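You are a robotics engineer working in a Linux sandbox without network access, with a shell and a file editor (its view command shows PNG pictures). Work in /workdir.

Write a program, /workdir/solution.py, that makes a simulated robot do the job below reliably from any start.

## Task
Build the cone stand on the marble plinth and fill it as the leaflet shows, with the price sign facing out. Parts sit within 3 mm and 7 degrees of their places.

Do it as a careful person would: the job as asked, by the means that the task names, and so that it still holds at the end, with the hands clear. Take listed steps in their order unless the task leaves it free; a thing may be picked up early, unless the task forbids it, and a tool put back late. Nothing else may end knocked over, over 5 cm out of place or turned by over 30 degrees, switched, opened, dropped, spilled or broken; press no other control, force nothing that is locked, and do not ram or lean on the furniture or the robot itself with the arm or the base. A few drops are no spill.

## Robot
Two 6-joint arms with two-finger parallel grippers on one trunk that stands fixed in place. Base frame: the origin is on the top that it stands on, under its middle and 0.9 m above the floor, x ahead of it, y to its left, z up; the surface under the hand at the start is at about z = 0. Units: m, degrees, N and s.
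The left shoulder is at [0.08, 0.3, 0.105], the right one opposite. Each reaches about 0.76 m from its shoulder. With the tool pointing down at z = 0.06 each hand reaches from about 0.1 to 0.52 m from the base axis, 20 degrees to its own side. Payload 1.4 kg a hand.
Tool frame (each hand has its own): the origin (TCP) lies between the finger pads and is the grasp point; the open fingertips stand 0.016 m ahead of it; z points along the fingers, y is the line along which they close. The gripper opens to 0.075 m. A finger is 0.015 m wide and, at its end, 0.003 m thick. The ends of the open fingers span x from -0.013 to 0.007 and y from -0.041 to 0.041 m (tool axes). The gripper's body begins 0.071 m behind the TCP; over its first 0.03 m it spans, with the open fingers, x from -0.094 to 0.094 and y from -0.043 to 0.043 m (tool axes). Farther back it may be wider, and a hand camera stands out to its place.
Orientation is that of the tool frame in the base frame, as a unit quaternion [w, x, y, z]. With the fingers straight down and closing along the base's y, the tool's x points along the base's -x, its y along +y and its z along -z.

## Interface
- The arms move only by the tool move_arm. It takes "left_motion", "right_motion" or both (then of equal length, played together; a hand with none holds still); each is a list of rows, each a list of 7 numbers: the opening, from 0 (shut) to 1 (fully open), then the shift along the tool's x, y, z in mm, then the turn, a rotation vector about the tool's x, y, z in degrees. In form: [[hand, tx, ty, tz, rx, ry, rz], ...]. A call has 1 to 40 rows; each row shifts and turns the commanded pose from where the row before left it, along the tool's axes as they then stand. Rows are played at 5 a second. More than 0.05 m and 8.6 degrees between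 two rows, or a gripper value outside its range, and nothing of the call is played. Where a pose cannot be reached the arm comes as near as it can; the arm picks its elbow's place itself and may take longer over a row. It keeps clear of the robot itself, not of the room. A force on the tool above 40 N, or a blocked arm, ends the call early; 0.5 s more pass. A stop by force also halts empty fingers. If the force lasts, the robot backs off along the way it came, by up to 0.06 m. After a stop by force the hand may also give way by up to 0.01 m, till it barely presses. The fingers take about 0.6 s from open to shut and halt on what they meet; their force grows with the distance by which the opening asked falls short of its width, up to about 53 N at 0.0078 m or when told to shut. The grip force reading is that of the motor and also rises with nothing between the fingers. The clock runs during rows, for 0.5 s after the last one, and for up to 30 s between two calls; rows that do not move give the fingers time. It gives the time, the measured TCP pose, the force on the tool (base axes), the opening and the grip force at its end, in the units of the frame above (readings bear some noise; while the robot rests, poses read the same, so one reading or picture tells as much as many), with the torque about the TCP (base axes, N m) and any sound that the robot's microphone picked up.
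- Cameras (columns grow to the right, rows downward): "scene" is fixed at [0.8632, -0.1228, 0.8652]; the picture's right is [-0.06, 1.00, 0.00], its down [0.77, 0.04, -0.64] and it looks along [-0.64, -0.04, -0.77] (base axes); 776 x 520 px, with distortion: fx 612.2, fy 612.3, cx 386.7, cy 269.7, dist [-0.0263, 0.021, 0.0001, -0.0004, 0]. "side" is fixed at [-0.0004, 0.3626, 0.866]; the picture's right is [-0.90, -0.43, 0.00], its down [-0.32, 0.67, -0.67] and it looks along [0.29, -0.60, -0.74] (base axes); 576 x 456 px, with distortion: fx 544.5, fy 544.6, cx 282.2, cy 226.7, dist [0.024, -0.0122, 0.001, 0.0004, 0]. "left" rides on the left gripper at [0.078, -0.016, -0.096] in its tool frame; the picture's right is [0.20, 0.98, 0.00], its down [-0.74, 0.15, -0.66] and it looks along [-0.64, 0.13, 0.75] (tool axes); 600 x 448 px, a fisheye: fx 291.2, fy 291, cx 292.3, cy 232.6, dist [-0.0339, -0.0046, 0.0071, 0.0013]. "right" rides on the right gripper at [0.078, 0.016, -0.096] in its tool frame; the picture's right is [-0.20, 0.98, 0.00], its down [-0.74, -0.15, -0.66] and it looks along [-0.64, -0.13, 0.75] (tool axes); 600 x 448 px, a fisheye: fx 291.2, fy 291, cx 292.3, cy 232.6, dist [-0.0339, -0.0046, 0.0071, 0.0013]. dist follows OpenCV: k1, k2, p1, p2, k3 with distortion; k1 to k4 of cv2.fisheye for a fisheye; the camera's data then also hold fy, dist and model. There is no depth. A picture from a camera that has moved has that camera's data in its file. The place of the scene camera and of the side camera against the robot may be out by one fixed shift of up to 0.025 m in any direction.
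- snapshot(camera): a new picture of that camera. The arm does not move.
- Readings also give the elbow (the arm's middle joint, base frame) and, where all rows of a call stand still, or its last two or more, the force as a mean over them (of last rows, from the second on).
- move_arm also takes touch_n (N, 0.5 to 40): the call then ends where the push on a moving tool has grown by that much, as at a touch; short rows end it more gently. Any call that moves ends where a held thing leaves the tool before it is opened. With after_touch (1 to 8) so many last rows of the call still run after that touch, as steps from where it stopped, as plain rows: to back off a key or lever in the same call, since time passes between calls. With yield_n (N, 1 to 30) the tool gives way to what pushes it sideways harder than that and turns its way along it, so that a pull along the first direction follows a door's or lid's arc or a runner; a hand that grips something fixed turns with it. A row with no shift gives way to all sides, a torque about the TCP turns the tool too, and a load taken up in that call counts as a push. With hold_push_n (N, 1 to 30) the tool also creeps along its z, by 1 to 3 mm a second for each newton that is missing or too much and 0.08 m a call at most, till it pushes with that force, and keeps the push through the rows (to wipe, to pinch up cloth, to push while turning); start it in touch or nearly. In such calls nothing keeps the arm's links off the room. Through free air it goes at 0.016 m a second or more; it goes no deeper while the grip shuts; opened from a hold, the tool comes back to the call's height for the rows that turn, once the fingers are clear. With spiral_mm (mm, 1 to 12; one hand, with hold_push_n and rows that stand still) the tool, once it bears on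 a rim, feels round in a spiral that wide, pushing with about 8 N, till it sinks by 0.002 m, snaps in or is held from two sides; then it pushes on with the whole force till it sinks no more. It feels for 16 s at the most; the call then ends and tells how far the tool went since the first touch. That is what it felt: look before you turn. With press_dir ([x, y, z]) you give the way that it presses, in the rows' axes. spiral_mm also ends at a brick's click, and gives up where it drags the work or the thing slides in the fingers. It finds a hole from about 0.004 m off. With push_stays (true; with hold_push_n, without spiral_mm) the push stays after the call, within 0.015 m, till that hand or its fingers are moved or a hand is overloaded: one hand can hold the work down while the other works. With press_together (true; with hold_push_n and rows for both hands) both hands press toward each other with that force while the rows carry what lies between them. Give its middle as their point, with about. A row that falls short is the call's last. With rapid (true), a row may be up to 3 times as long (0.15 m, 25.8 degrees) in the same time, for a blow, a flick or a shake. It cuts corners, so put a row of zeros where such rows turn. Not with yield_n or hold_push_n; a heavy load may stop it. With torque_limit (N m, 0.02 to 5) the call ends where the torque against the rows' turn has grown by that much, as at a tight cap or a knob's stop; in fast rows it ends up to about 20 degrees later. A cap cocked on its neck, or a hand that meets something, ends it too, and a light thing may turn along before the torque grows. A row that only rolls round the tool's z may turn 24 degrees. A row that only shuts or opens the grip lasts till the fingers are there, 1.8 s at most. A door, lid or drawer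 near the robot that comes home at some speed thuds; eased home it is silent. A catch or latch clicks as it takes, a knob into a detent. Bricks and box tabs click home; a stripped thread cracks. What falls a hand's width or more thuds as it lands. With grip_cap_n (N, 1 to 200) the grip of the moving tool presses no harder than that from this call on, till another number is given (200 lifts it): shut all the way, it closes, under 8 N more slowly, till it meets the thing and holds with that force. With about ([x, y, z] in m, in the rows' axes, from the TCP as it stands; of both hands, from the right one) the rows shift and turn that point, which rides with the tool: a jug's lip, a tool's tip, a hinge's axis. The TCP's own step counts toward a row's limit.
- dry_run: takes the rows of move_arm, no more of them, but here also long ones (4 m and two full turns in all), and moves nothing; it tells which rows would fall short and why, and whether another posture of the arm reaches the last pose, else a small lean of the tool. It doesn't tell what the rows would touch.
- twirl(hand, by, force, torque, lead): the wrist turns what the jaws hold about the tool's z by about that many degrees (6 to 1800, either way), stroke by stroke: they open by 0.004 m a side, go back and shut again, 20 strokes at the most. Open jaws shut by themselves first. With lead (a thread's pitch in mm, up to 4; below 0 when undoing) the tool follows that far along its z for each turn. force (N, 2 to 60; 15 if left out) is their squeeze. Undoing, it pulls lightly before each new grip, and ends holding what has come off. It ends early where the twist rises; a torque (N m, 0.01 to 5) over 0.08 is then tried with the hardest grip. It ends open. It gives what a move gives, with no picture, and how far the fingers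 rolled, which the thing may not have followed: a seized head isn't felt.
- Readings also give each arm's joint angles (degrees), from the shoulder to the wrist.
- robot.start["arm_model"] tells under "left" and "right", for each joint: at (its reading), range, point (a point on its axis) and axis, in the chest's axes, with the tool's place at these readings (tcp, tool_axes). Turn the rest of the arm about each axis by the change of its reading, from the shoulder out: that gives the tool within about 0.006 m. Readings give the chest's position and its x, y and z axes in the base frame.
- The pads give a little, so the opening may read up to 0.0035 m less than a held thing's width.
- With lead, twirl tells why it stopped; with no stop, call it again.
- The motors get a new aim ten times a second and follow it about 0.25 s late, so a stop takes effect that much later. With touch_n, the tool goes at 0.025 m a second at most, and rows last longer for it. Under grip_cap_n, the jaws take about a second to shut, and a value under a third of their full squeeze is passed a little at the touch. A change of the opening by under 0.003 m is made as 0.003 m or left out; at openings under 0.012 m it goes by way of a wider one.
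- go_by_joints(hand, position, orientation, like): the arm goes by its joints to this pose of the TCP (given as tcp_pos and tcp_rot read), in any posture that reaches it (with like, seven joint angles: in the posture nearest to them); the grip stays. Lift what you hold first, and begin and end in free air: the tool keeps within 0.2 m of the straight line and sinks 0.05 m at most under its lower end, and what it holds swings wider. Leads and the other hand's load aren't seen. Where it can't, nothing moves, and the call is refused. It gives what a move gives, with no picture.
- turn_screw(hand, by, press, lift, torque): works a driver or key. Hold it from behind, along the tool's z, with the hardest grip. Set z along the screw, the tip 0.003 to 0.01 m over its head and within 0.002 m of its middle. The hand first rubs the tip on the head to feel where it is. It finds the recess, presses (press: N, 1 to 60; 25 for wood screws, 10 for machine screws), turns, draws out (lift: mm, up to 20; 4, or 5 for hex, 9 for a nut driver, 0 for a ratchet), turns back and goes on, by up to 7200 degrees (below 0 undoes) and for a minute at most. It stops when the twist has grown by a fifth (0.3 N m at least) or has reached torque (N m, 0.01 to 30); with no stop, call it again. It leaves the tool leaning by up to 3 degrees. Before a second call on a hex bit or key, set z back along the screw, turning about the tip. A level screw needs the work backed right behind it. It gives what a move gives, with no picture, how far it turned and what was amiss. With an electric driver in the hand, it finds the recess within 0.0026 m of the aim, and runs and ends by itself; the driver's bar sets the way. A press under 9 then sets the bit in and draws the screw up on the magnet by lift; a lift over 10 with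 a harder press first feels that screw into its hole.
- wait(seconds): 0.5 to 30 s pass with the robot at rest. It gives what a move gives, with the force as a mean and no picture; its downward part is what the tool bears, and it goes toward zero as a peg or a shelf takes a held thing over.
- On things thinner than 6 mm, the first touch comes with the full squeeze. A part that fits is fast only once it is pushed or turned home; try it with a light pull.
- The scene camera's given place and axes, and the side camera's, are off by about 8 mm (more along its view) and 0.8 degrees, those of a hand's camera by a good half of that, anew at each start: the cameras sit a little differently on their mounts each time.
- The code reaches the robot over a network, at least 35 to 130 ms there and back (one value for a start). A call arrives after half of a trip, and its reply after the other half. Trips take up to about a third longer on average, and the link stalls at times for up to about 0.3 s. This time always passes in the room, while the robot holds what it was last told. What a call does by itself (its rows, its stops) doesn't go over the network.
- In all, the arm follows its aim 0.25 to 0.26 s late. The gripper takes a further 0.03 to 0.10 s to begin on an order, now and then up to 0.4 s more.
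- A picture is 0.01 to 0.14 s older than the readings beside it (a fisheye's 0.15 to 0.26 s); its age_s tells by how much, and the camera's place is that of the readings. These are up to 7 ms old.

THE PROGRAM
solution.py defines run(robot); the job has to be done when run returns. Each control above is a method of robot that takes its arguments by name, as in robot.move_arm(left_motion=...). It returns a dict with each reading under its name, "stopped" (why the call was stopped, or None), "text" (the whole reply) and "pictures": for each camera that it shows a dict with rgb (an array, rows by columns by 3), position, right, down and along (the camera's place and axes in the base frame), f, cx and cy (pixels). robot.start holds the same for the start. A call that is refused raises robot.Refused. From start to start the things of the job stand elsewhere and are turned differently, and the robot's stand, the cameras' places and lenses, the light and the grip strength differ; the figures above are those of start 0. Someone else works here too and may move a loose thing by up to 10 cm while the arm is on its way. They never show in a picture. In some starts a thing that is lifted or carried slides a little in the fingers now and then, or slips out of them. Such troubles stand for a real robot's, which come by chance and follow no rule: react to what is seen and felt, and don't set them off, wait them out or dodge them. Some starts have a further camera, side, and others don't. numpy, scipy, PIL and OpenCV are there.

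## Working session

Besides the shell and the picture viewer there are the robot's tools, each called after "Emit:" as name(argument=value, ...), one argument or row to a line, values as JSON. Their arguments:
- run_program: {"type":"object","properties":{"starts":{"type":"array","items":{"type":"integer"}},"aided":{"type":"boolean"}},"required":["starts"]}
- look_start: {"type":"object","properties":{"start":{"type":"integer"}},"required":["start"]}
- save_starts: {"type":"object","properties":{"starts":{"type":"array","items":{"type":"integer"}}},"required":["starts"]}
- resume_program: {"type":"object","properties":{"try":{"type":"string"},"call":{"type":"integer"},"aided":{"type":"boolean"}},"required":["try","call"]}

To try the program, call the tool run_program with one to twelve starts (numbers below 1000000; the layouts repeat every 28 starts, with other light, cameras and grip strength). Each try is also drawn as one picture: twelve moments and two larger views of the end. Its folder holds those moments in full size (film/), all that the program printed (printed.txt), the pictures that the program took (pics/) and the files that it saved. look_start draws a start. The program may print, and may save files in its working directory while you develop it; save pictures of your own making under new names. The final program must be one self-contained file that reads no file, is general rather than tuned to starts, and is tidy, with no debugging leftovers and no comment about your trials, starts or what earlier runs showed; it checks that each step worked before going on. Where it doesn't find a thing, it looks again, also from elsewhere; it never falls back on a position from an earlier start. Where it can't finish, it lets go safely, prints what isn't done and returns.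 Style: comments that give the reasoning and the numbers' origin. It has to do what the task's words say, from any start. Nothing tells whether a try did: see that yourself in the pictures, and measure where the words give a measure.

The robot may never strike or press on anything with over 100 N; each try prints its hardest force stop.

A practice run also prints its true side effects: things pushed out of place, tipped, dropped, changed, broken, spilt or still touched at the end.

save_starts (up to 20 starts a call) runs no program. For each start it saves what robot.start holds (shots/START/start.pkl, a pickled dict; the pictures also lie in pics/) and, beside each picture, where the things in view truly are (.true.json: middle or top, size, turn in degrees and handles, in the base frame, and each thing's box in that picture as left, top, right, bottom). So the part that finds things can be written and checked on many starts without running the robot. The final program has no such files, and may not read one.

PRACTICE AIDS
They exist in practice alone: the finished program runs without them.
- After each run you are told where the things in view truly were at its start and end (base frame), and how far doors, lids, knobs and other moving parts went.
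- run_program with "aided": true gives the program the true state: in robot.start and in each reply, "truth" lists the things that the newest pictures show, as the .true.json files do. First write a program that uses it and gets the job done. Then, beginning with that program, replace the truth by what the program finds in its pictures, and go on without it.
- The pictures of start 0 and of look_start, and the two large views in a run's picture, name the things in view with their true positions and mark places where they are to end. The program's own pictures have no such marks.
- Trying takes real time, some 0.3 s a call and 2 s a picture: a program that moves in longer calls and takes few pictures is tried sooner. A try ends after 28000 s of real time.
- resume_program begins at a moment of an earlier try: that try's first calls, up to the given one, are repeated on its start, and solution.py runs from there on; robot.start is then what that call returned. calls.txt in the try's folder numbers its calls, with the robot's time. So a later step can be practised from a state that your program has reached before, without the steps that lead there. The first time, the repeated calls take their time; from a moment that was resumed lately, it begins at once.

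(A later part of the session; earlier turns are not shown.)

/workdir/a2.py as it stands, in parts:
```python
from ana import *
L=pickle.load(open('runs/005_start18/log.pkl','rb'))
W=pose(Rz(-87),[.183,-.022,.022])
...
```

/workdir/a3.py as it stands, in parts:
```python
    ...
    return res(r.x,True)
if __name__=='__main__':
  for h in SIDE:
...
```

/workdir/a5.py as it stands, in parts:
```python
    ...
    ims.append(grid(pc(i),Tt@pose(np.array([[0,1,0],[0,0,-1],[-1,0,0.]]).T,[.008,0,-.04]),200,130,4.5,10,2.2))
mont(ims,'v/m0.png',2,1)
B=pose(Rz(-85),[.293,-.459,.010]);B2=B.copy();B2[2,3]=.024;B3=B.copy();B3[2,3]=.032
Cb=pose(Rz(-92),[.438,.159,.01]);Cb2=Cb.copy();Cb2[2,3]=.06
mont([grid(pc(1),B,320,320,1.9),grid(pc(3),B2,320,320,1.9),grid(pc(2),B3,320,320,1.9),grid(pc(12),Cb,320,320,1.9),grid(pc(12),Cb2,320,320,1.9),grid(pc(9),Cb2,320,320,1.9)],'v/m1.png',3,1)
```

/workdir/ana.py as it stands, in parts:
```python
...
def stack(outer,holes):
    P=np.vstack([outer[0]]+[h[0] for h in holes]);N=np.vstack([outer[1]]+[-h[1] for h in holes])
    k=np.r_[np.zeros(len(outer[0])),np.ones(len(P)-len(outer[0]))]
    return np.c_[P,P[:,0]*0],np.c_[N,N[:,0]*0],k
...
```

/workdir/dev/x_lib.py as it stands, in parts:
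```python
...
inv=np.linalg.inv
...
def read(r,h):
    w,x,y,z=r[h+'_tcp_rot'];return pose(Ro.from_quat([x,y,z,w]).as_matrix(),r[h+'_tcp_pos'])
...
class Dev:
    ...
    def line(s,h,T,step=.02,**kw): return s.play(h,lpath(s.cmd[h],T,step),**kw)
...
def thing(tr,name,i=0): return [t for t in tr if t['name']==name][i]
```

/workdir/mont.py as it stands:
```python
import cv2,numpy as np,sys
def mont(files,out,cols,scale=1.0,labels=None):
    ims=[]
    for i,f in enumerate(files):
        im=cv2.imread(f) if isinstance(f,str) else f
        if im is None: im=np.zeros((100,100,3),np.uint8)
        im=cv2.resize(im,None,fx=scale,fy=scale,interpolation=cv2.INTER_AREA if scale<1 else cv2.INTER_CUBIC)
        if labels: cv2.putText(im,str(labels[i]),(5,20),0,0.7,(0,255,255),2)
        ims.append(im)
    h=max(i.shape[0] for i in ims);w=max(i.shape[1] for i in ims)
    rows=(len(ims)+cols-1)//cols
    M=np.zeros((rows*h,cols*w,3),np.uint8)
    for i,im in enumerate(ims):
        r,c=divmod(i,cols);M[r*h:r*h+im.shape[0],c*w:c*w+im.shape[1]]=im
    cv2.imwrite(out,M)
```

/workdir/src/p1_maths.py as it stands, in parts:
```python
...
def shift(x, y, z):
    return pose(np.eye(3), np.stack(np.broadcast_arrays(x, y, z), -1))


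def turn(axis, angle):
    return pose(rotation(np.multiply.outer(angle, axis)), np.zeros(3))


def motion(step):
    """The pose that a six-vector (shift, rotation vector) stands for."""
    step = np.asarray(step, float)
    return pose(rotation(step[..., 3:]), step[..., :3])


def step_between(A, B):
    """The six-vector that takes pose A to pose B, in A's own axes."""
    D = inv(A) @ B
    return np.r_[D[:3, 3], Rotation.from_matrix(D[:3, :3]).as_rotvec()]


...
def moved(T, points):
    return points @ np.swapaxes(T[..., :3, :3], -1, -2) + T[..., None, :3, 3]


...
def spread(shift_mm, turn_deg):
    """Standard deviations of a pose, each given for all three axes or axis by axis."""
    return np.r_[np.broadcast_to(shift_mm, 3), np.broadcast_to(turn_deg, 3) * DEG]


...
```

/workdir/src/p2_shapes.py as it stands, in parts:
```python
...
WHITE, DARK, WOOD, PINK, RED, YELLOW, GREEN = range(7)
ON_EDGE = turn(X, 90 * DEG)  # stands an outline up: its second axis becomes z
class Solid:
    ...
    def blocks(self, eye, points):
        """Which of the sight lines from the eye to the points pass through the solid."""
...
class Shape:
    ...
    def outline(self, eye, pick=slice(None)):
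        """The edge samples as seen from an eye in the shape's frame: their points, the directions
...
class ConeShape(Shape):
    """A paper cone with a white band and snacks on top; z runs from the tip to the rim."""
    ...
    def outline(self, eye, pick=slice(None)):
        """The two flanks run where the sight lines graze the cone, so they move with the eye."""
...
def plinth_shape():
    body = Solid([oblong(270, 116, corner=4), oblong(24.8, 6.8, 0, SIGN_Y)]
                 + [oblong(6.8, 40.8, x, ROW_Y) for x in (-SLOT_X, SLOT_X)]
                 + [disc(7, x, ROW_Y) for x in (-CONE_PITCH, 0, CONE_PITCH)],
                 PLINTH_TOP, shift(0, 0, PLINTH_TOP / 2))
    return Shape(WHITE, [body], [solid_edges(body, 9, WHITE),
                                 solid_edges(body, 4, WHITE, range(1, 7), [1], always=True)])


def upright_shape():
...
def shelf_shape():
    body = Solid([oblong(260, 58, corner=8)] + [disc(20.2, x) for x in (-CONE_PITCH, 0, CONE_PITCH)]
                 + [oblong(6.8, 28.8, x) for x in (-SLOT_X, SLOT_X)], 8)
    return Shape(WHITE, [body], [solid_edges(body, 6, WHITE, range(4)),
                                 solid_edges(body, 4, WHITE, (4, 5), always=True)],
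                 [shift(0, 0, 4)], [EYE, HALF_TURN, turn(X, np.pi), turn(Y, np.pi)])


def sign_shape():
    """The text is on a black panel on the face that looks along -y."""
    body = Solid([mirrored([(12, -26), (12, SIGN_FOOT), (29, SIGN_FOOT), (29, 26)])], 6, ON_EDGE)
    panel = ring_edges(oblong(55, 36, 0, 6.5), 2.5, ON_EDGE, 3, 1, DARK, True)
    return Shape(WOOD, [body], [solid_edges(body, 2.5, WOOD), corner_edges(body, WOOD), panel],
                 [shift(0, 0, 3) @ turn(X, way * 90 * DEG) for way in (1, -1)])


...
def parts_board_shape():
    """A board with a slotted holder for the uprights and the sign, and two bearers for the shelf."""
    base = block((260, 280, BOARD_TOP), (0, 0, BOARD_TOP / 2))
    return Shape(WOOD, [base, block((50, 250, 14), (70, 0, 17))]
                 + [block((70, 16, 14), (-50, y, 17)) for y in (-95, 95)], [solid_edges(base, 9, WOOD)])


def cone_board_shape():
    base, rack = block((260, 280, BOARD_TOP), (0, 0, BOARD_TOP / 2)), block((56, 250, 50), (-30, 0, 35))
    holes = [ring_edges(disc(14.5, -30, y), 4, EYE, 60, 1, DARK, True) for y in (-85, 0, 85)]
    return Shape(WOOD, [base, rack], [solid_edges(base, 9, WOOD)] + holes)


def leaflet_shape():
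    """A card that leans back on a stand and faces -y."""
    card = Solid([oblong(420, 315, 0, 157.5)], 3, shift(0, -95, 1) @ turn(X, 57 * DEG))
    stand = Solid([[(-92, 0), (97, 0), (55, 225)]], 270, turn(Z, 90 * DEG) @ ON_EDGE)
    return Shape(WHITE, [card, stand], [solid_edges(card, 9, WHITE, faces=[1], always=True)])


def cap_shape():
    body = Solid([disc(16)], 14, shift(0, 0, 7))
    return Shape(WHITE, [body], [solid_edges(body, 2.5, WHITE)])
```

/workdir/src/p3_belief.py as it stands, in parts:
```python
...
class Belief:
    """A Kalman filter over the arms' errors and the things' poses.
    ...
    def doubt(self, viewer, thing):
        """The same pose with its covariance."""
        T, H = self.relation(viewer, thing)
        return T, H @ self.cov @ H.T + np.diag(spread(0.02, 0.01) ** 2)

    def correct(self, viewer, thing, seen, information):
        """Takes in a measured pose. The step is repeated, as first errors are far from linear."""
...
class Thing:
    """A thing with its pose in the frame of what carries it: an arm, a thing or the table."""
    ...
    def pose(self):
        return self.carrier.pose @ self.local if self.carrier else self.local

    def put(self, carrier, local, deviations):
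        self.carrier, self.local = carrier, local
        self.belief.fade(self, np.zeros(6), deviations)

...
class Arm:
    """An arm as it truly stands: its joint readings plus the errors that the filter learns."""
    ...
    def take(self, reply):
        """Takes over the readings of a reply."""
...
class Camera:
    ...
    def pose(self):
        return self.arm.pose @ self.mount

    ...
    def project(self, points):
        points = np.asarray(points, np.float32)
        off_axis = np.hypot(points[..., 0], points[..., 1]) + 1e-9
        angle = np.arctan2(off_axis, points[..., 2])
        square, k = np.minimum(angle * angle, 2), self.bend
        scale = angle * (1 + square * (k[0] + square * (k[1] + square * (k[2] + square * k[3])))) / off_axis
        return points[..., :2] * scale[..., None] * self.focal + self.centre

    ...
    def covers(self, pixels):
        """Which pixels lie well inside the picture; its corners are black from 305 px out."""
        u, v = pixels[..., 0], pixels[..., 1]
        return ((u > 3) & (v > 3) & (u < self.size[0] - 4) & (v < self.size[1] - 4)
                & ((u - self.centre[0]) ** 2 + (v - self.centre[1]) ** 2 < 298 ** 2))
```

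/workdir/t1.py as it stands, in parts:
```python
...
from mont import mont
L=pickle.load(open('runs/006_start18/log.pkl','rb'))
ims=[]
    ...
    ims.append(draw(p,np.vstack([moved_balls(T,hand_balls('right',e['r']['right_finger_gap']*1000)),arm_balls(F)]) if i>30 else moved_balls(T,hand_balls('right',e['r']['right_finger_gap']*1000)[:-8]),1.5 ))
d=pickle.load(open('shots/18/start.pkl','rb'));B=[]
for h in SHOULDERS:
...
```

```bash
cd /workdir/src && sed -i 's/its corners are black from 305 px out/its corners are black from 314 px out/; s/< 298 \*\* 2/< 307 ** 2/' p3_belief.py && cat > p4_vision.py <<'EOF'

# ---------------------------------------------------------------- seeing

def ramp(value, low, high):
    return np.clip((value - low) / (high - low), 0, 1)


class Picture:
    """A hand camera's picture, with a map from 0 to about 1 for each colour of the things."""
    CLEAR_DROP = 0.3  # a fall in a colour map that surely is an edge
    EDGE_NOISE = 0.8  # px; more than one sample's scatter, since neighbours err together

    def __init__(self, camera, rgb):
        self.camera = camera
        rgb = rgb.astype(np.float32)
        high, low = rgb.max(2), rgb.min(2)
        grey = rgb[(high > 60) & (high < 250) & (high - low < 0.16 * high)]  # steel, floor, marble
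        self.rgb = rgb * (grey.mean() / grey.mean(0)) if len(grey) > 2000 else rgb
        smooth = cv2.GaussianBlur(self.rgb, (0, 0), 0.7)
        high, low = smooth.max(2), smooth.min(2)
        r, g, b = np.moveaxis(smooth / (high + 8)[..., None], -1, 0)
        level = max(np.percentile(low, 93), 150)
        self.colours = np.stack([
            ramp(np.log((low + 8) / level), -1.5, 0.3) * 1.3,
            1 - ramp(high / level, 0.15, 0.55),
            ramp(r - b, 0.15, 0.45) * ramp(g - b, 0.03, 0.15),
            ramp((r + b) / 2 - g, 0.03, 0.12) * ramp(b, 0.4, 0.55) * ramp(r - b, -0.08, -0.02),
            ramp(r - g, 0.42, 0.58) * ramp(g - b, 0.2, 0.1),
            ramp(g - b, 0.3, 0.45) * ramp(r - g, 0.3, 0.22),
            ramp(g - r, 0.12, 0.35) * ramp(g - b, 0.05, 0.2)], -1).astype(np.float32)

    def colour_at(self, points, colours):
        """The colour maps at points of the camera's frame; NaN outside the picture."""
        pixels = self.camera.project(points)
        inside = self.camera.covers(pixels)
        u, v = np.moveaxis(np.where(inside[..., None], pixels + 0.5, 0).astype(int), -1, 0)
        return np.where(inside, self.colours[v, u, colours], np.nan)

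    def contrast(self, shape, poses, width, pick):
        """For many poses at once: how much of the outline has its colour inside, and not outside,
        at a distance of so many pixels."""
        eye = inv(poses)[..., :3, 3]
        points, across, showing = shape.outline(eye, pick)
        step = across * (width / self.camera.focal[0] * norm(points - eye[..., None, :], axis=-1))[..., None]
        inner, outer = (self.colour_at(moved(poses, points + way * step), shape.colours[pick])
                        for way in (-1, 1))
        return np.nansum(np.clip((inner - outer) / (2 * self.CLEAR_DROP), -0.5, 1) * showing, -1)

    def edge_offsets(self, points, steps, colours, reach):
        """How many steps from each point its colour ends, NaN where it does not within reach.

        The colour map picks the edge; the picture's own steepest change then places it finely."""
        offsets = np.arange(-reach - 2, reach + 2.1, 0.5)
        pixels = self.camera.project(points[:, None] + offsets[:, None] * steps[:, None])
        rows = np.arange(len(points))
        profile = np.zeros(pixels.shape[:2], np.float32)
        for colour in np.unique(colours):
            profile[colours == colour] = cv2.remap(self.colours[..., colour], pixels[colours == colour],
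                                                   None, cv2.INTER_LINEAR)
        drop = profile[:, :-6] - profile[:, 6:]
        best = np.argmax(drop * np.exp(-0.5 * (offsets[3:-3] / reach) ** 2), 1)
        shades = cv2.remap(self.rgb, pixels, None, cv2.INTER_CUBIC)
        change = norm(shades[:, :-2] - shades[:, 2:], axis=-1)
        near = np.clip(best[:, None] + 2 + np.arange(-2, 3), 1, change.shape[1] - 2)
        peak = near[rows, change[rows[:, None], near].argmax(1)]
        before, at, after = (change[rows, peak + i] for i in (-1, 0, 1))
        fine = np.clip(0.5 * (before - after) / np.minimum(before - 2 * at + after, -1e-3), -1, 1)
        return np.where(drop[rows, best] > 0.35 * self.CLEAR_DROP, offsets[peak + 1] + 0.5 * fine, np.nan)


def edge_jacobian(camera, points, across, eye):
    """How many pixels each edge sample moves across itself for a step of the thing."""
    return np.c_[across, np.cross(points, across)] * (camera.focal[0] / norm(points - eye, axis=1))[:, None]


class Fit:
    """A shape's outline fitted to a picture, from an expected pose in the camera's frame.

    pose, information: the result, and how well the picture alone fixes it.
    expected, matched: how many samples should show, and how many of these lie on an edge.
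    surprise: the squared distance from the expected pose, in standard deviations."""

    def __init__(self, picture, shape, expected_pose, cov, visible):
        self.picture, self.shape = picture, shape
        self.pose, self.information = expected_pose, np.zeros((6, 6))
        self.matched = self.surprise = 0
        self.pick = visible(expected_pose)
        if len(self.pick) >= 12:
            self.scatter(cov)
            self.pick = visible(self.pose)
        self.expected = len(self.pick)
        if self.expected >= 12:
            self.refine(expected_pose, inv(cov))

    @property
    def share(self):
        return self.matched / max(self.expected, 12)

    def edges(self):
        eye = inv(self.pose)[:3, 3]
        points, across, showing = self.shape.outline(eye, self.pick)
        return points, across, showing, edge_jacobian(self.picture.camera, points, across, eye)

    def scatter(self, cov):
        """Tries many poses and closes in on the best, until the outline is within a pixel or two."""
        J, pick = self.edges()[3], self.pick[::len(self.pick) // 90 + 1]
        weight, mean = inv(cov), np.zeros(6)
        for _ in range(8):
            blur = np.sqrt(dot(J @ cov, J).mean())
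            if blur < 1.2:
                break
            steps = RANDOM.multivariate_normal(mean, 1.5 * cov, int(min(150 * blur, 1500)), method='cholesky')
            scores = self.picture.contrast(self.shape, self.pose @ motion(steps), np.clip(0.6 * blur, 1.5, 7), pick)
            best = steps[np.argsort(0.25 * dot(steps @ weight, steps) - scores)[:16]]
            mean, cov = best.mean(0), 0.9 * np.cov(best.T) + 0.05 * cov
        self.pose = self.pose @ motion(mean)

    def refine(self, expected_pose, weight):
        """Robust least squares on the edges' offsets. A seventh unknown is the bleed by which
        blur widens the whole outline, which would otherwise pass for nearness."""
        prior = np.pad(weight, (0, 1))
        prior[6, 6] = 1 / 0.3 ** 2
        for reach in (5, 4, 3, 2, 2):
            points, across, showing, J = self.edges()
            steps = across / norm(J[:, :3], axis=1)[:, None] @ self.pose[:3, :3].T
            offsets = self.picture.edge_offsets(moved(self.pose, points), steps, self.shape.colours[self.pick], reach)
            found = showing & ~np.isnan(offsets)
            J, offsets = np.c_[J, np.ones(len(J))][found], offsets[found]
            pull, step = prior @ np.r_[step_between(self.pose, expected_pose), 0], np.zeros(7)
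            for scale in np.array([2, 1, 0.6, 0.5]) * max(1, reach / 2.5):
                trust = 1 / (1 + ((offsets - J @ step) / scale) ** 2) / Picture.EDGE_NOISE ** 2
                normal = (J.T * trust) @ J
                step = np.linalg.solve(normal + prior, J.T @ (trust * offsets) + pull)
            self.pose = self.pose @ motion(step[:6])
        self.matched = int((abs(offsets - J @ step) < 1).sum())
        self.information = normal[:6, :6] - np.outer(normal[6, :6], normal[6, :6]) / (normal + prior)[6, 6]
        away = step_between(expected_pose, self.pose)
        self.surprise = away @ weight @ away
        # The filter has its own prior, so it gets the pose with this fit's prior taken out again.
        self.seen = self.pose @ motion(np.linalg.solve(self.information + 0.02 * weight, weight @ away))


class Scene:
    """Everything on the table: the two arms and the things, known or not yet."""
    POLE = np.array([(0, 0, z, 50 if z < 100 else 25) for z in range(25, 700, 35)], float)
    TABLE = np.array([[60, -760], [700, 660]])  # where things may be: what the arms can reach

    def __init__(self, start):
        self.belief = Belief()
        self.arms = [Arm(self.belief, side, start) for side in ('right', 'left')]
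        self.things = []

    def new(self, name, shape):
        self.things.append(Thing(self.belief, name, shape))
        return self.things[-1]

    def solids(self, without=()):
        return [(solid, thing.pose @ solid.frame) for thing in self.things
                if thing.known and thing not in without for solid in thing.shape.solids]

    def cargo(self, carrier):
        return [thing for thing in self.things if thing.carrier is carrier and thing.local is not None]

    def in_sight(self, camera, view, points, solids, balls):
        """Which points (base frame) the camera at this pose has in its picture and unhidden."""
        seen = camera.covers(camera.project(moved(inv(view), points)))
        eye = view[:3, 3]
        rays, centres = points[seen] - eye, balls[:, :3] - eye
        apart = norm(centres, axis=1) > balls[:, 3] + 25  # leaves out the camera's own housing
        along = np.clip(rays @ centres[apart].T / dot(rays, rays)[:, None], 0, 1)
        misses = norm(along[..., None] * rays[:, None] - centres[apart], axis=2) - balls[apart, 3]
        seen[seen] = misses.min(1) > 1.5
        for solid, frame in solids:
            if seen.any():
                back = inv(frame)
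                seen[seen] = ~solid.blocks(moved(back, eye[None])[0], moved(back, points[seen]))
        return seen

    def visible(self, camera, view, shape, T, solids, balls):
        """The numbers of the edge samples that show, of a shape at the pose T."""
        points, _, showing = shape.outline((inv(T) @ view)[:3, 3])
        own = [(solid, T @ solid.frame) for solid in shape.solids]
        return np.flatnonzero(showing)[self.in_sight(camera, view, moved(T, points[showing]), own + solids, balls)]

    def robot_balls(self):
        return np.vstack([arm.balls() for arm in self.arms] + [self.POLE])

    def fit(self, picture, thing, leeway=np.zeros(6)):
        """Fits a thing where it is believed to be, with so much added doubt."""
        camera, solids, balls = picture.camera, self.solids([thing]), self.robot_balls()
        expected, cov = self.belief.doubt(camera, thing)
        return Fit(picture, thing.shape, expected, cov + np.diag(leeway ** 2),
                   lambda T: self.visible(camera, camera.pose, thing.shape, camera.pose @ T, solids, balls))

    def guesses(self, picture, thing, levels):
        """Poses in which the thing may rest on these levels, the likeliest first.

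        Each guess puts a random point of the thing under a random pixel of its colour. A few
        inner points weed out most guesses, and the outline ranks the rest."""
        camera, shape = picture.camera, thing.shape
        view, eye = camera.pose, camera.pose[:3, 3]
        pixels = np.argwhere(picture.colours[::3, ::3, shape.colour] > 0.75)[:, ::-1] * 3
        rays = camera.rays(RANDOM.permutation(pixels)[:1500]) @ view[:3, :3].T
        rays = rays[rays[:, 2] < -0.1]
        spots = eye + rays * ((max(levels) + 25 - eye[2]) / rays[:, 2:])
        rays = rays[self.on_table(spots) & self.in_sight(camera, view, spots, self.solids([thing]), self.robot_balls())]
        if len(rays) < 8:
            return []
        count = min(300 * len(rays), 30000)
        body = RANDOM.permutation(shape.balls[:, :3])
        poses = (shift(0, 0, RANDOM.choice(levels, count)) @ turn(Z, RANDOM.uniform(0, 2 * np.pi, count))
                 @ RANDOM.choice(shape.rests, count))
        anchors, rays = moved(poses, RANDOM.choice(body, count)[:, None])[:, 0], RANDOM.choice(rays, count)
        poses[:, :3, 3] += eye + rays * ((anchors[:, 2:] - eye[2]) / rays[:, 2:]) - anchors
        poses = poses[self.on_table(poses[:, :3, 3])]
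        filled = np.nansum(picture.colour_at(moved(inv(view) @ poses, body[:16]), shape.colour) > 0.6, -1)
        poses = poses[np.argsort(-filled)[:6000]]
        size = norm(shape.solids[0].high - shape.solids[0].low)
        scores = picture.contrast(shape, inv(view) @ poses, np.clip(size / 30, 4, 9),
                                  slice(None, None, len(shape.edges) // 130 + 1))
        guesses = []
        for T in poses[np.argsort(-scores)[:60]]:
            if all(norm(moved(T, body[:16]) - moved(other, body[:16]), axis=1).mean() > size / 6 for other in guesses):
                guesses.append(T)
        return guesses[:4]

    def on_table(self, points):
        return ((points[:, :2] > self.TABLE[0]) & (points[:, :2] < self.TABLE[1])).all(1)

EOF
cd /workdir && cat > dv.py <<'EOF'
"""dev helpers"""
import pickle,sys,time,glob,os
def load(parts,g):
    for f in sorted(glob.glob('/workdir/src/p*.py')):
        if os.path.basename(f)[1] in parts: exec(compile(open(f).read(),f,'exec'),g)
EOF
cat > t2.py <<'EOF'
from dv import *
load('1234',globals())
from mont import mont
np.set_printoptions(precision=2,suppress=True,linewidth=170)
start=pickle.load(open('shots/18/start.pkl','rb'))
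S=Scene(start);A={a.side:a for a in S.arms}
FLAT=lambda a,b:spread((a,a,.1),(.05,.05,b))
def at(x,y,z,yaw): return shift(x,y,z)@turn(Z,yaw*DEG)
pl=S.new('plinth',plinth_shape());pl.put(None,at(183,-22,0,-87),FLAT(2,1))
pb=S.new('pb',parts_board_shape());pb.put(None,at(293,-459,0,-85),FLAT(2,1))
cb=S.new('cb',cone_board_shape());cb.put(None,at(438,159,0,-92),FLAT(2,1))
lf=S.new('lf',leaflet_shape());lf.put(None,at(507,-213,0,-85),spread(4,1.5))
sh=S.new('shelf',shelf_shape());sh.put(pb,at(-50,0,28,90),spread((2,2,.5),(.3,.3,1)))
U=upright_shape()
u1=S.new('u1',U);u1.put(pb,at(70,-80,54.5,90),spread(1,1))
u2=S.new('u2',U);u2.put(pb,at(70,10,54.5,90),spread(1,1))
sg=S.new('sign',sign_shape());sg.put(pb,at(70,100,36.5,0),spread(1,1))
cap=S.new('cap',cap_shape());cap.put(None,at(382,312,0,0),FLAT(2,.1))
def overlay(pic,fits,sc=1.5):
    im=cv2.resize(np.clip(pic.rgb[...,::-1],0,255).astype(np.uint8),None,fx=sc,fy=sc,interpolation=cv2.INTER_CUBIC)
    for t,f in fits:
        if f.expected==0: continue
        P=f.edges()[0];uv=pic.camera.project(moved(f.pose,P))
        for u in uv: cv2.circle(im,tuple(((u+.5)*sc).astype(int).tolist()),1,(0,255,0) if f.share>.6 else (0,0,255),-1)
    return im
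def feed(e,things,verbose=True):
    for a in S.arms: a.take(e['r'])
    pic=Picture(A[e['cam']].camera,e['pic']['rgb']);fits=[];txt=''
    for t in things:
        if not t.known: continue
        f=S.fit(pic,t);fits.append((t,f))
        if f.expected>=12: txt+=' %s %d/%d s%.0f'%(t.name,f.matched,f.expected,f.surprise)
        if f.share>.55 and f.matched>=20: S.belief.correct(pic.camera,t,f.seen,f.information)
    if verbose: print(e['cam'],e['tag'],txt)
    return pic,fits
if __name__=='__main__':
    L=pickle.load(open('runs/005_start18/log.pkl','rb'));t0=time.time();ims=[]
    for i,e in enumerate(L):
        pic,fits=feed(e,S.things)
        if i%7==0: ims.append(overlay(pic,fits,1))
    print(time.time()-t0,len(L))
    for a in S.arms: print(a.side,(a.errors/np.r_[spread(1,1),[DEG]*18,spread(1,1)]).reshape(5,6))
    for t in S.things: print(t.name,t.local[:3,3],Rotation.from_matrix(t.local[:3,:3]).as_rotvec()/DEG)
    mont(ims,'v/m.png',3,1)
EOF
python t2.py
```

```text
Traceback (most recent call last):
  File "/workdir/t2.py", line 39, in <module>
    pic,fits=feed(e,S.things)
             ~~~~^^^^^^^^^^^^
  File "/workdir/t2.py", line 28, in feed
    pic=Picture(A[e['cam']].camera,e['pic']['rgb']);fits=[];txt=''
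                ~^^^^^^^^^^
KeyError: 'scene'
```

```bash
cd /workdir && sed -i "s/L=pickle.load(open('runs\/005_start18\/log.pkl','rb'));/L=[e for e in pickle.load(open('runs\/005_start18\/log.pkl','rb')) if e['cam'] in A];/" t2.py && python t2.py
```

```text
right P  plinth 113/126 s4 cb 91/118 s2 lf 18/18 s1
right P  plinth 120/141 s0 pb 52/54 s1 cb 103/118 s5 lf 22/24 s0 shelf 100/123 s0 u1 38/40 s1 u2 44/48 s0 sign 23/38 s0 cap 21/26 s0
right P  plinth 131/141 s2 cb 61/76 s1 lf 40/43 s6
right P  plinth 152/152 s1 pb 30/34 s1 cb 93/99 s1 lf 32/32 s2 shelf 114/133 s1 u2 25/26 s0 sign 93/138 s0 cap 18/24 s0
right P  plinth 125/142 s1 pb 51/54 s0 cb 104/136 s1 lf 18/18 s0 shelf 62/90 s0 u1 88/90 s2 u2 57/60 s0 cap 28/30 s0
right P  plinth 149/164 s2 pb 40/44 s0 cb 43/53 s7 lf 43/44 s2 shelf 95/112 s1 sign 78/124 s1 cap 21/26 s0
right P  plinth 139/153 s1 pb 24/31 s0 cb 96/122 s1 shelf 56/57 s0
right P  plinth 112/130 s1 cb 41/42 s2 lf 23/23 s1
right P  plinth 122/143 s5 pb 23/23 s0 cb 107/126 s1 cap 20/26 s0
right P  plinth 130/130 s2 cb 35/52 s1 lf 16/16 s0
right P  plinth 141/151 s2 pb 30/32 s0 cb 46/54 s4 shelf 11/13 s0 u1 62/85 s1 u2 46/48 s0
right P  plinth 135/156 s1 pb 44/47 s0 cb 121/150 s1 lf 23/24 s0 shelf 70/83 s0 u1 67/74 s0 u2 20/28 s0 cap 24/27 s0
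right P  plinth 115/126 s2 pb 22/23 s1 cb 56/58 s1 lf 27/36 s0
right P  plinth 132/140 s1 pb 42/42 s0 cb 93/102 s0 lf 24/24 s0 shelf 80/88 s0 u1 92/92 s0 u2 81/88 s0 sign 105/137 s0
right P  plinth 137/151 s2 pb 17/22 s2 cb 75/86 s1 lf 14/14 s0 cap 12/16 s0
right P  plinth 116/129 s1 cb 72/88 s1 lf 42/42 s4
right P  plinth 138/157 s3 pb 54/55 s0 cb 115/148 s1 lf 28/28 s0 shelf 72/73 s0 u1 83/90 s0 u2 82/88 s0 cap 26/28 s0
right P  plinth 155/170 s2 cb 38/55 s1 lf 31/33 s1
right P  plinth 141/153 s2 pb 59/67 s0 cb 100/129 s1 lf 25/25 s0 shelf 114/118 s0 u1 86/87 s0 u2 81/88 s0 sign 66/136 s0 cap 27/28 s0
right P  plinth 153/158 s1 pb 54/58 s0 cb 88/112 s0 lf 29/38 s0 shelf 148/164 s1 u1 61/64 s0 u2 83/88 s0 sign 92/138 s0 cap 20/23 s0
right P  plinth 146/161 s2 cb 131/139 s1 lf 27/27 s0 u1 19/25 s0
right P  plinth 143/154 s1 cb 106/114 s1 lf 11/15 s0 cap 20/25 s0
left P  plinth 127/144 s2 cb 26/31 s1 lf 36/39 s0
left P  plinth 131/151 s3 pb 48/49 s0 cb 106/133 s2 lf 42/45 s1 shelf 109/119 s0 u1 85/88 s0 u2 87/88 s0 sign 39/81 s0 cap 29/31 s0
left P  plinth 147/159 s2 cb 75/84 s3 lf 45/52 s2
left P  plinth 131/151 s1 cb 41/50 s1 lf 49/49 s0
left P  plinth 141/166 s2 pb 70/81 s1 lf 34/34 s1 shelf 180/188 s1 u1 69/88 s1 u2 90/92 s1 sign 43/68 s0
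left P  plinth 133/170 s0 pb 51/55 s1 shelf 116/118 s0 u1 60/63 s1
left P  plinth 138/154 s1 pb 75/87 s1 cb 25/31 s0 lf 46/50 s0 shelf 179/188 s1 u1 17/17 s0 u2 42/48 s0 sign 96/138 s1 cap 16/16 s0
left P  plinth 136/150 s1 pb 80/82 s0 cb 28/29 s1 lf 72/73 s0 shelf 171/187 s2 u1 84/88 s0 u2 80/88 s0 sign 84/138 s0
left P  plinth 143/152 s1 pb 36/36 s1 cb 53/62 s1 lf 49/93 s4 shelf 11/12 s0
left P  plinth 142/168 s2 pb 68/79 s1 cb 30/33 s1 lf 49/51 s4 shelf 175/180 s1 u2 21/24 s0 sign 10/40 s0 cap 17/17 s0
left P  plinth 146/165 s1 pb 60/65 s0 cb 72/94 s0 lf 29/29 s0 shelf 168/182 s0 sign 37/59 s0 cap 28/28 s0
left P  plinth 125/143 s1 cb 29/35 s1 lf 32/32 s1
left P  plinth 143/152 s2 pb 29/29 s0 cb 51/59 s0 lf 43/49 s0 shelf 29/33 s0
left P  plinth 139/154 s2 pb 30/42 s1 cb 24/31 s1 lf 34/34 s0 shelf 92/98 s0
left P  plinth 134/167 s1 pb 44/63 s0 cb 21/28 s3 lf 69/87 s8 shelf 67/85 s0 u1 38/42 s0
left P  plinth 131/143 s1 cb 96/109 s0 lf 32/42 s0
left P  plinth 131/149 s1 pb 22/24 s3 cb 17/26 s1 lf 38/38 s0
left P  plinth 150/164 s1 cb 89/95 s2 lf 33/43 s0
left P  plinth 155/169 s1 pb 52/58 s2 cb 67/90 s0 lf 31/33 s0 shelf 161/168 s0 sign 5/15 s0 cap 26/29 s0
left P  plinth 153/166 s1 pb 31/36 s2 cb 77/81 s0 lf 16/16 s0 cap 26/26 s0
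left P  plinth 134/154 s1 pb 72/76 s0 cb 102/127 s1 lf 45/56 s0 shelf 172/187 s0 u1 57/60 s0 u2 83/88 s0 sign 87/138 s0 cap 30/30 s0
left P  plinth 168/170 s0 pb 44/53 s0 cb 48/50 s0 lf 28/35 s5 shelf 132/158 s1 u1 71/75 s1 u2 25/28 s0 sign 10/27 s0
right G  plinth 124/133 s2 cb 24/27 s1 lf 28/28 s0
left G  plinth 120/124 s7 pb 37/43 s1 cb 30/30 s2 lf 63/130 s11 shelf 10/13 s0
left G  plinth 128/146 s1 pb 23/28 s1 lf 80/126 s11 sign 22/27 s1
right G  plinth 99/102 s2 pb 36/40 s0 cb 72/85 s1 lf 47/47 s0 shelf 84/100 s1 sign 86/138 s0
left G  plinth 119/119 s1 pb 32/40 s1 cb 26/26 s0 lf 71/119 s4 shelf 53/62 s1 u1 66/70 s0
left G  plinth 88/128 s1 pb 44/46 s1 lf 36/41 s1 shelf 71/79 s1 u1 4/15 s0 u2 82/88 s0 sign 48/68 s0
right G  plinth 100/105 s3 pb 37/39 s0 cb 70/85 s0 lf 47/48 s0 shelf 79/94 s1 sign 78/124 s0
left G  plinth 118/118 s1 pb 36/43 s0 cb 25/25 s0 lf 74/124 s4 shelf 48/56 s0 u1 43/47 s0
left G  plinth 86/128 s1 pb 44/47 s1 lf 27/31 s0 shelf 69/79 s1 u1 5/17 s0 u2 82/89 s1 sign 45/68 s0
right G  plinth 99/104 s5 pb 38/39 s2 cb 72/82 s0 lf 47/49 s0 shelf 76/90 s0 sign 64/93 s0
left G  plinth 119/120 s1 pb 34/42 s0 cb 25/26 s0 lf 76/122 s2 shelf 50/57 s0 u1 47/50 s0
left G  plinth 86/129 s0 pb 44/47 s1 lf 40/47 s1 shelf 67/77 s1 u1 5/17 s0 u2 85/88 s0 sign 47/68 s0
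right G  plinth 101/106 s1 pb 37/39 s1 cb 93/106 s0 lf 43/44 s0 shelf 73/87 s0 sign 55/78 s0
left G  plinth 125/125 s1 pb 44/54 s1 cb 26/26 s0 lf 77/126 s2 shelf 68/79 s0 u1 54/63 s0
left G  plinth 113/154 s1 pb 43/45 s1 lf 27/32 s0 shelf 75/84 s0 u1 3/18 s0 u2 82/89 s0 sign 47/68 s0
right G  plinth 100/105 s1 pb 36/39 s0 cb 94/107 s0 lf 43/44 s0 shelf 71/87 s0 sign 55/78 s0
left G  plinth 124/124 s2 pb 48/54 s0 cb 26/26 s1 lf 78/126 s2 shelf 67/79 s0 u1 56/60 s0
left G  plinth 115/156 s1 pb 43/45 s1 lf 39/46 s0 shelf 73/82 s0 u1 7/18 s0 u2 78/85 s0 sign 48/68 s0
12.017879962921143 62
right [[ 5.33  5.08 -2.37 -0.06 -1.3   0.1 ]
 [ 0.07  0.24  0.21  1.11 -1.14  5.23]
 [ 0.    0.06  0.04  0.72  0.34  0.  ]
 [-0.13  0.03  0.02  0.06  0.05 -0.11]
 [-0.85 -1.79 12.7  -0.5   0.34  0.24]]
left [[  2.4   -3.17  -1.84   0.23  -1.09   0.23]
 [  0.16   0.06  -0.38   0.69  -0.18  -3.3 ]
 [  0.     0.05   0.16   0.34  -0.22   0.  ]
 [  0.    -0.02  -0.02   0.06  -0.06   0.05]
 [ -0.49  -1.86 -12.08  -0.38  -0.11  -0.03]]
plinth [181.91 -22.22   0.22] [  0.05  -0.06 -86.9 ]
pb [ 292.03 -460.67   -0.09] [ -0.03  -0.05 -84.82]
cb [438.67 160.04  -0.13] [  0.05  -0.09 -91.73]
lf [ 505.67 -213.26    8.66] [  2.1   -2.32 -84.88]
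shelf [-50.86   0.1   28.56] [-0.31 -0.49 90.04]
u1 [ 69.03 -79.8   55.02] [ 0.27 -0.09 90.54]
u2 [69.02 10.31 55.58] [-0.52 -0.69 90.03]
sign [ 69.95 100.62  36.37] [ 0.29 -0.3   0.05]
cap [381.71 312.81   0.  ] [-0.  0. -0.]
```

View /workdir/v/m.png

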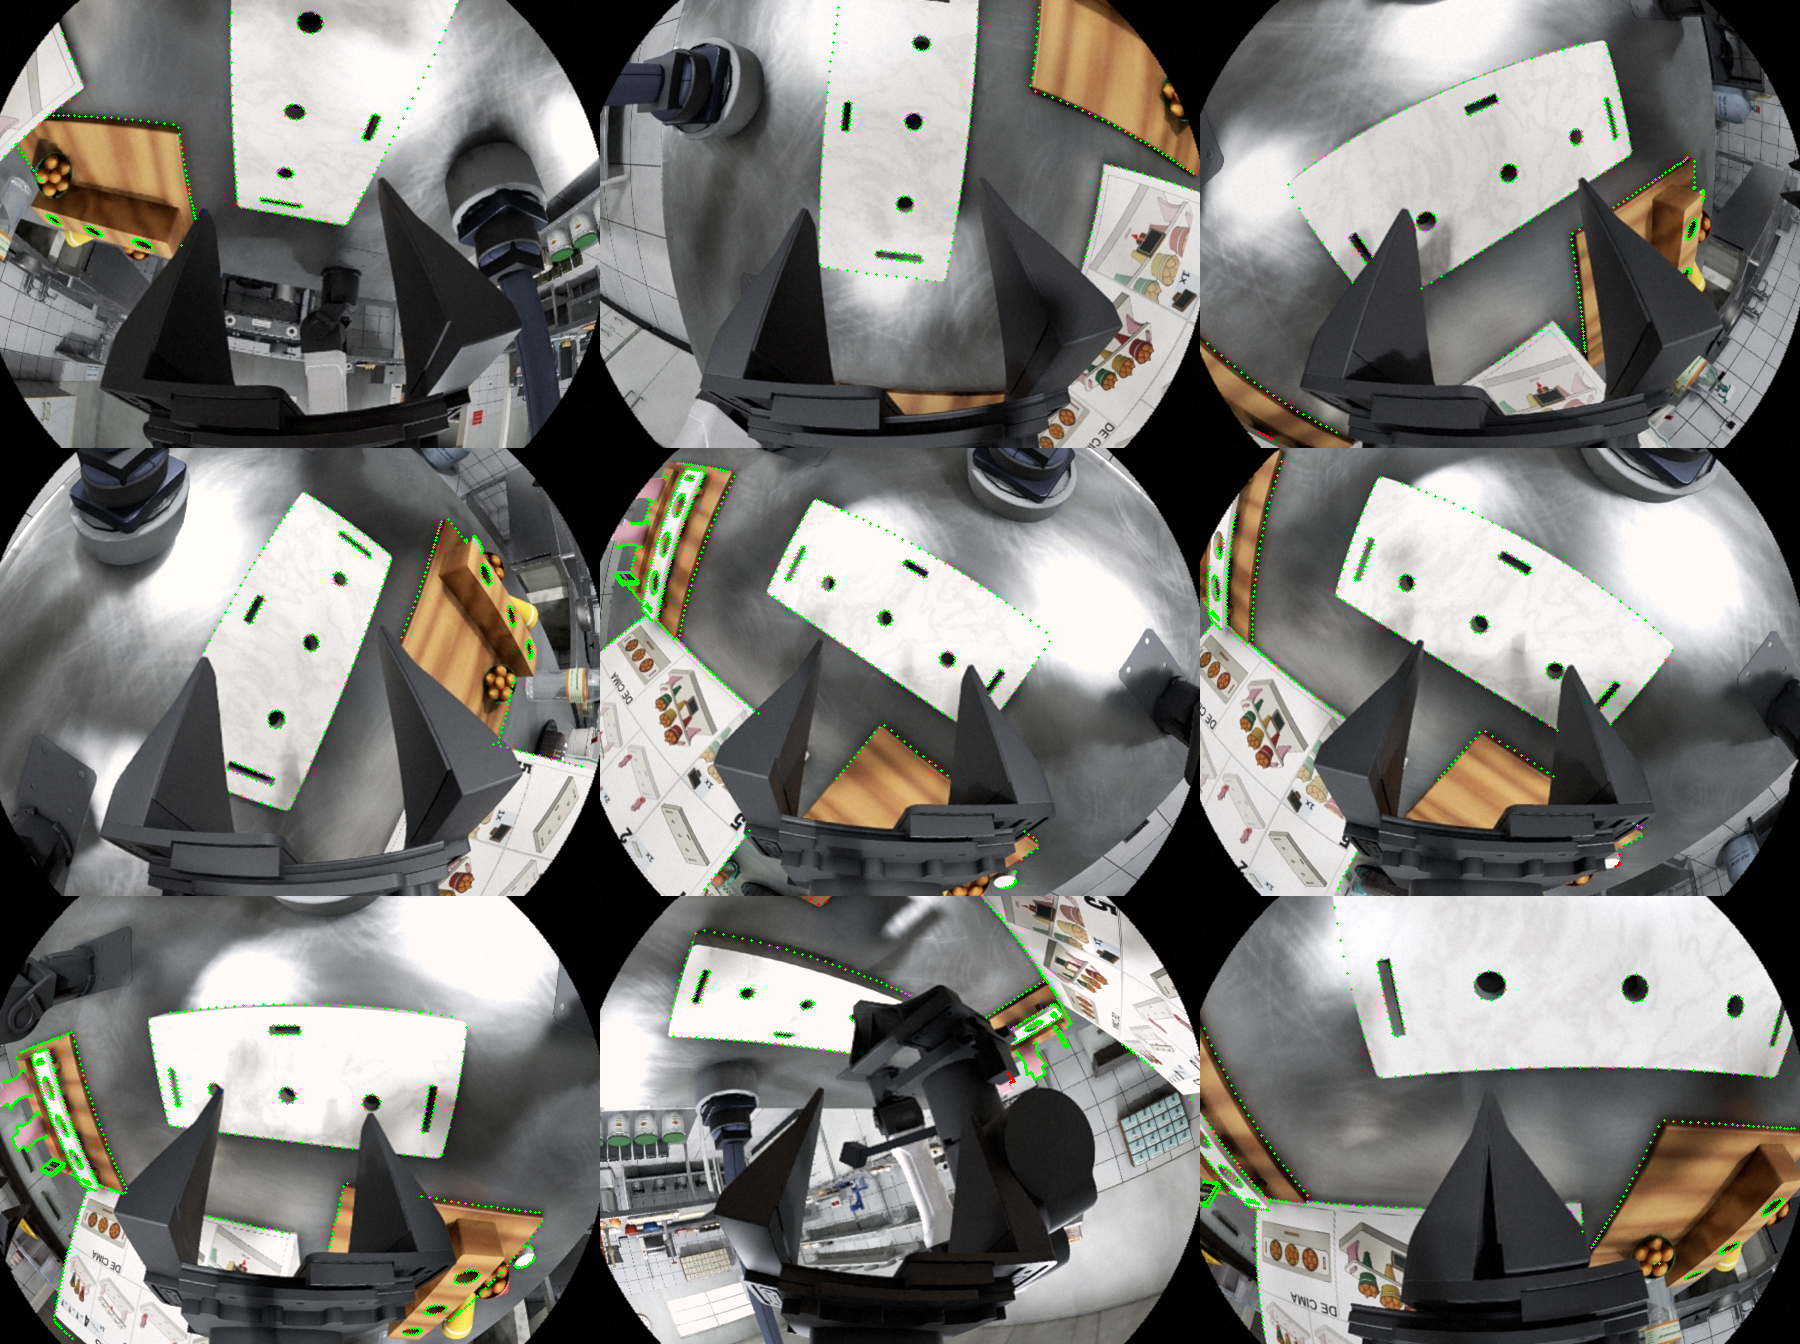

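```bash
cd /workdir && sed -i 's/return Shape(WHITE, \[body\], \[solid_edges(body, 9, WHITE),/return Shape(WHITE, [body], [solid_edges(body, 9, WHITE, faces=[1], always=True),/' src/p2_shapes.py && cat > t3.py <<'EOF'
from t2 import *
L=[e for e in pickle.load(open('runs/005_start18/log.pkl','rb')) if e['cam'] in A]
for e in L[:44]: feed(e,[pl,pb,cb,sh],False)
L=pickle.load(open('runs/006_start18/log.pkl','rb'))
cones=[]
for n,c,p,yaw in (('red',RED,(423,286,27),-38),('yellow',YELLOW,(502,269,27),102),('green',GREEN,(517,112,27),-69)):
    t=S.new(n,ConeShape(c));cones.append(t)
    best=None
    for a in (0,90,180,270):
        t.put(None,at(*p,yaw+a)@turn(Y,78*DEG),spread(2,(3,3,0)));sc=0
        for i in (9,10,11,12,13):
            for ar in S.arms: ar.take(L[i]['r'])
            sc+=S.fit(Picture(A[L[i]['cam']].camera,L[i]['pic']['rgb']),t).matched
        if best is None or sc>best[0]: best=(sc,a,t.local)
    print(n,best[:2]);t.put(None,best[2],spread(2,(3,3,0)))
R=[]
for i,e in enumerate(L[:27]):
    pic,fits=feed(e,S.things);R.append((pic,pic.camera.pose.copy(),fits))
for t in S.things: print(t.name,t.local[:3,3],Rotation.from_matrix(t.local[:3,:3]).as_rotvec()/DEG)
def rect(i,T,w,h,ppm,rings=(),step=10):
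    pic,C,_=R[i];u,v=np.meshgrid((np.arange(int(w*ppm))+.5)/ppm-w/2,h/2-(np.arange(int(h*ppm))+.5)/ppm)
    uv=pic.camera.project(moved(inv(C)@T,np.stack([u,v,0*u],-1).reshape(-1,3))).reshape(*u.shape,2)
    im=np.clip(cv2.remap(pic.rgb,uv,None,cv2.INTER_CUBIC)[...,::-1],0,255).astype(np.uint8).copy()
    px=lambda r:np.rint(np.c_[(r[:,0]+w/2)*ppm,(h/2-r[:,1])*ppm]).astype(np.int32)
    ov=im.copy()
    for x in range(-int(w/2//step)*step,int(w/2)+1,step): cv2.line(ov,(int((x+w/2)*ppm),0),(int((x+w/2)*ppm),9999),(255,255,0),1);x%(2*step) or cv2.putText(im,str(x),(int((x+w/2)*ppm)-8,12),0,.4,(0,0,255),1)
    for y in range(-int(h/2//step)*step,int(h/2)+1,step): cv2.line(ov,(0,int((h/2-y)*ppm)),(9999,int((h/2-y)*ppm)),(255,255,0),1);y%(2*step) or cv2.putText(im,str(y),(0,int((h/2-y)*ppm)+4),0,.4,(0,0,255),1)
    im=cv2.addWeighted(im,.8,ov,.2,0)
    for r in rings: cv2.polylines(im,[px(r)],True,(0,255,0),1)
    return im
def face(i,t,w,h,ppm,k=0):
    so=t.shape.solids[k];T=t.pose@so.frame;e=(inv(T)@R[i][1])[2,3]
    return rect(i,T@shift(0,0,np.sign(e)*so.thickness/2),w,h,ppm,so.rings)
def conev(i,t):
    e=(inv(t.pose)@R[i][1])[:3,3];so=t.shape.solids[0]
    return rect(i,t.pose@turn(Z,np.arctan2(e[1],e[0])+np.pi/2)@ON_EDGE,75,150,4.4,so.rings)
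if __name__=='__main__':
    mont([face(4,u2,75,100,6.5),face(5,u1,75,100,6.5),face(7,u2,75,100,6.5),face(8,sg,75,100,6.5),face(5,sg,75,100,6.5),face(26,sg,75,100,6.5),conev(13,cones[2]),conev(13,cones[1])],'v/m0.png',4,1)
    mont([face(0,sh,280,75,6.5),face(1,sh,280,75,6.5),face(3,sh,280,75,6.5)],'v/m1.png',1,1)
    mont([overlay(R[i][0],R[i][2],1) for i in range(9,18)],'v/m.png',3,1)
EOF
python t3.py | cut -c1-200
```

```text
red (292, 270)
yellow (316, 270)
green (404, 270)
right S  pb 63/68 s1 shelf 150/156 s4 u1 81/93 s1 u2 62/66 s3 sign 99/138 s0
right S  pb 66/87 s4 lf 13/16 s1 shelf 176/190 s9 u1 81/89 s0 u2 82/90 s2 sign 27/66 s0
right S  plinth 104/104 s2 pb 48/53 s8 lf 15/15 s0 shelf 129/157 s7 u1 47/54 s0 u2 83/88 s1 sign 40/68 s0
right S  plinth 76/76 s1 pb 70/74 s3 shelf 145/178 s9 u1 38/43 s1 u2 45/48 s2 sign 78/138 s2
right U  pb 32/34 s1 shelf 15/15 s5 u1 73/89 s6 u2 75/91 s2 sign 94/138 s0
right U  pb 34/35 s2 shelf 14/17 s1 u1 76/92 s6 u2 69/83 s3 sign 105/138 s0
right U  pb 31/34 s1 u1 76/89 s3 u2 79/94 s1 sign 93/138 s0
right U  pb 27/27 s1 shelf 42/42 s2 u1 77/87 s1 u2 77/91 s0 sign 93/134 s3
right G  pb 34/34 s2 lf 30/33 s3 shelf 38/61 s3 u2 41/54 s1 sign 86/138 s4
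left B  plinth 99/99 s1 cb 112/125 s18 cap 26/40 s1 red 68/84 s7 yellow 81/97 s5 green 82/96 s4
left B  plinth 88/88 s0 cb 127/145 s9 cap 21/26 s1 red 79/93 s1 yellow 39/54 s3 green 79/95 s1
left B  plinth 162/162 s1 pb 28/32 s0 cb 120/139 s16 lf 16/16 s5 shelf 61/73 s1 u1 75/88 s1 u2 22/23 s0 red 24/35 s1 yellow 87/102 s1 green 70/94 s3
left B  plinth 74/74 s0 cb 137/153 s3 cap 22/32 s1 red 80/96 s0 yellow 62/82 s1 green 83/96 s0
left C  plinth 50/66 s0 cb 116/124 s9 red 37/41 s8 yellow 57/96 s1 green 79/99 s1
left C  cb 70/76 s11 lf 21/28 s4 red 58/72 s3 yellow 35/63 s4 green 55/74 s1
left C  plinth 61/63 s1 pb 39/42 s0 cb 66/88 s3 shelf 90/125 s0 u1 77/88 s1 u2 15/37 s0 green 62/85 s2
left L  pb 47/53 s1 cb 77/78 s1 lf 73/130 s13 shelf 141/143 s8 u1 90/92 s11 u2 77/88 s0 sign 100/138 s2 yellow 23/33 s0 green 42/60 s0
left L  plinth 83/83 s1 pb 14/15 s2 cb 116/154 s1 lf 88/137 s6 shelf 16/16 s1 cap 28/30 s0 red 29/60 s1 yellow 62/72 s0 green 37/60 s0
left F  plinth 139/148 s1 pb 29/31 s0 cb 69/73 s0 lf 16/19 s0 shelf 42/47 s0 u1 84/88 s1 green 23/60 s2
left F  plinth 126/133 s1 pb 38/39 s0 cb 70/73 s1 lf 19/25 s0 shelf 53/56 s0 u1 85/88 s0 green 20/60 s1
left F  plinth 116/126 s1 pb 39/40 s0 cb 65/73 s1 lf 20/27 s0 shelf 53/57 s0 u1 85/88 s0 green 28/60 s1
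left F  plinth 125/136 s1 pb 40/40 s0 cb 67/73 s0 lf 25/31 s0 shelf 54/57 s0 u1 83/88 s0 green 27/60 s1
right F  plinth 133/140 s0 cb 25/26 s0 lf 20/28 s4
right F  plinth 117/123 s1 cb 20/20 s0 lf 28/37 s4
right F  plinth 110/118 s4 cb 23/31 s0 lf 38/40 s3
right F  plinth 125/139 s2 cb 19/28 s0 lf 38/40 s2
right pre  pb 53/56 s2 lf 33/34 s1 shelf 107/143 s3 u1 20/32 s2 u2 61/78 s5 sign 66/86 s1
plinth [181.65 -23.38   0.07] [  0.01  -0.05 -86.89]
pb [ 292.09 -460.61   -0.01] [  0.04   0.05 -84.63]
cb [437.99 158.8   -0.05] [  0.04  -0.03 -91.71]
lf [ 506.64 -214.65    5.77] [  1.78  -1.57 -85.07]
shelf [-50.55  -0.01  28.77] [-0.31 -0.63 89.99]
u1 [ 70.14 -80.4   55.21] [-0.97 -0.79 89.86]
u2 [70.01 10.06 55.35] [-0.68 -1.14 89.9 ]
sign [ 70.16 100.62  36.8 ] [ 0.08 -0.32  0.07]
cap [381.38 312.21  -0.01] [-0.  0. -0.]
red [425.89 289.24  26.03] [  87.78   38.75 -105.59]
yellow [497.5  267.73  27.8 ] [-8.44 77.25 10.35]
green [520.89 112.97  27.23] [ 102.6    19.21 -126.03]
```

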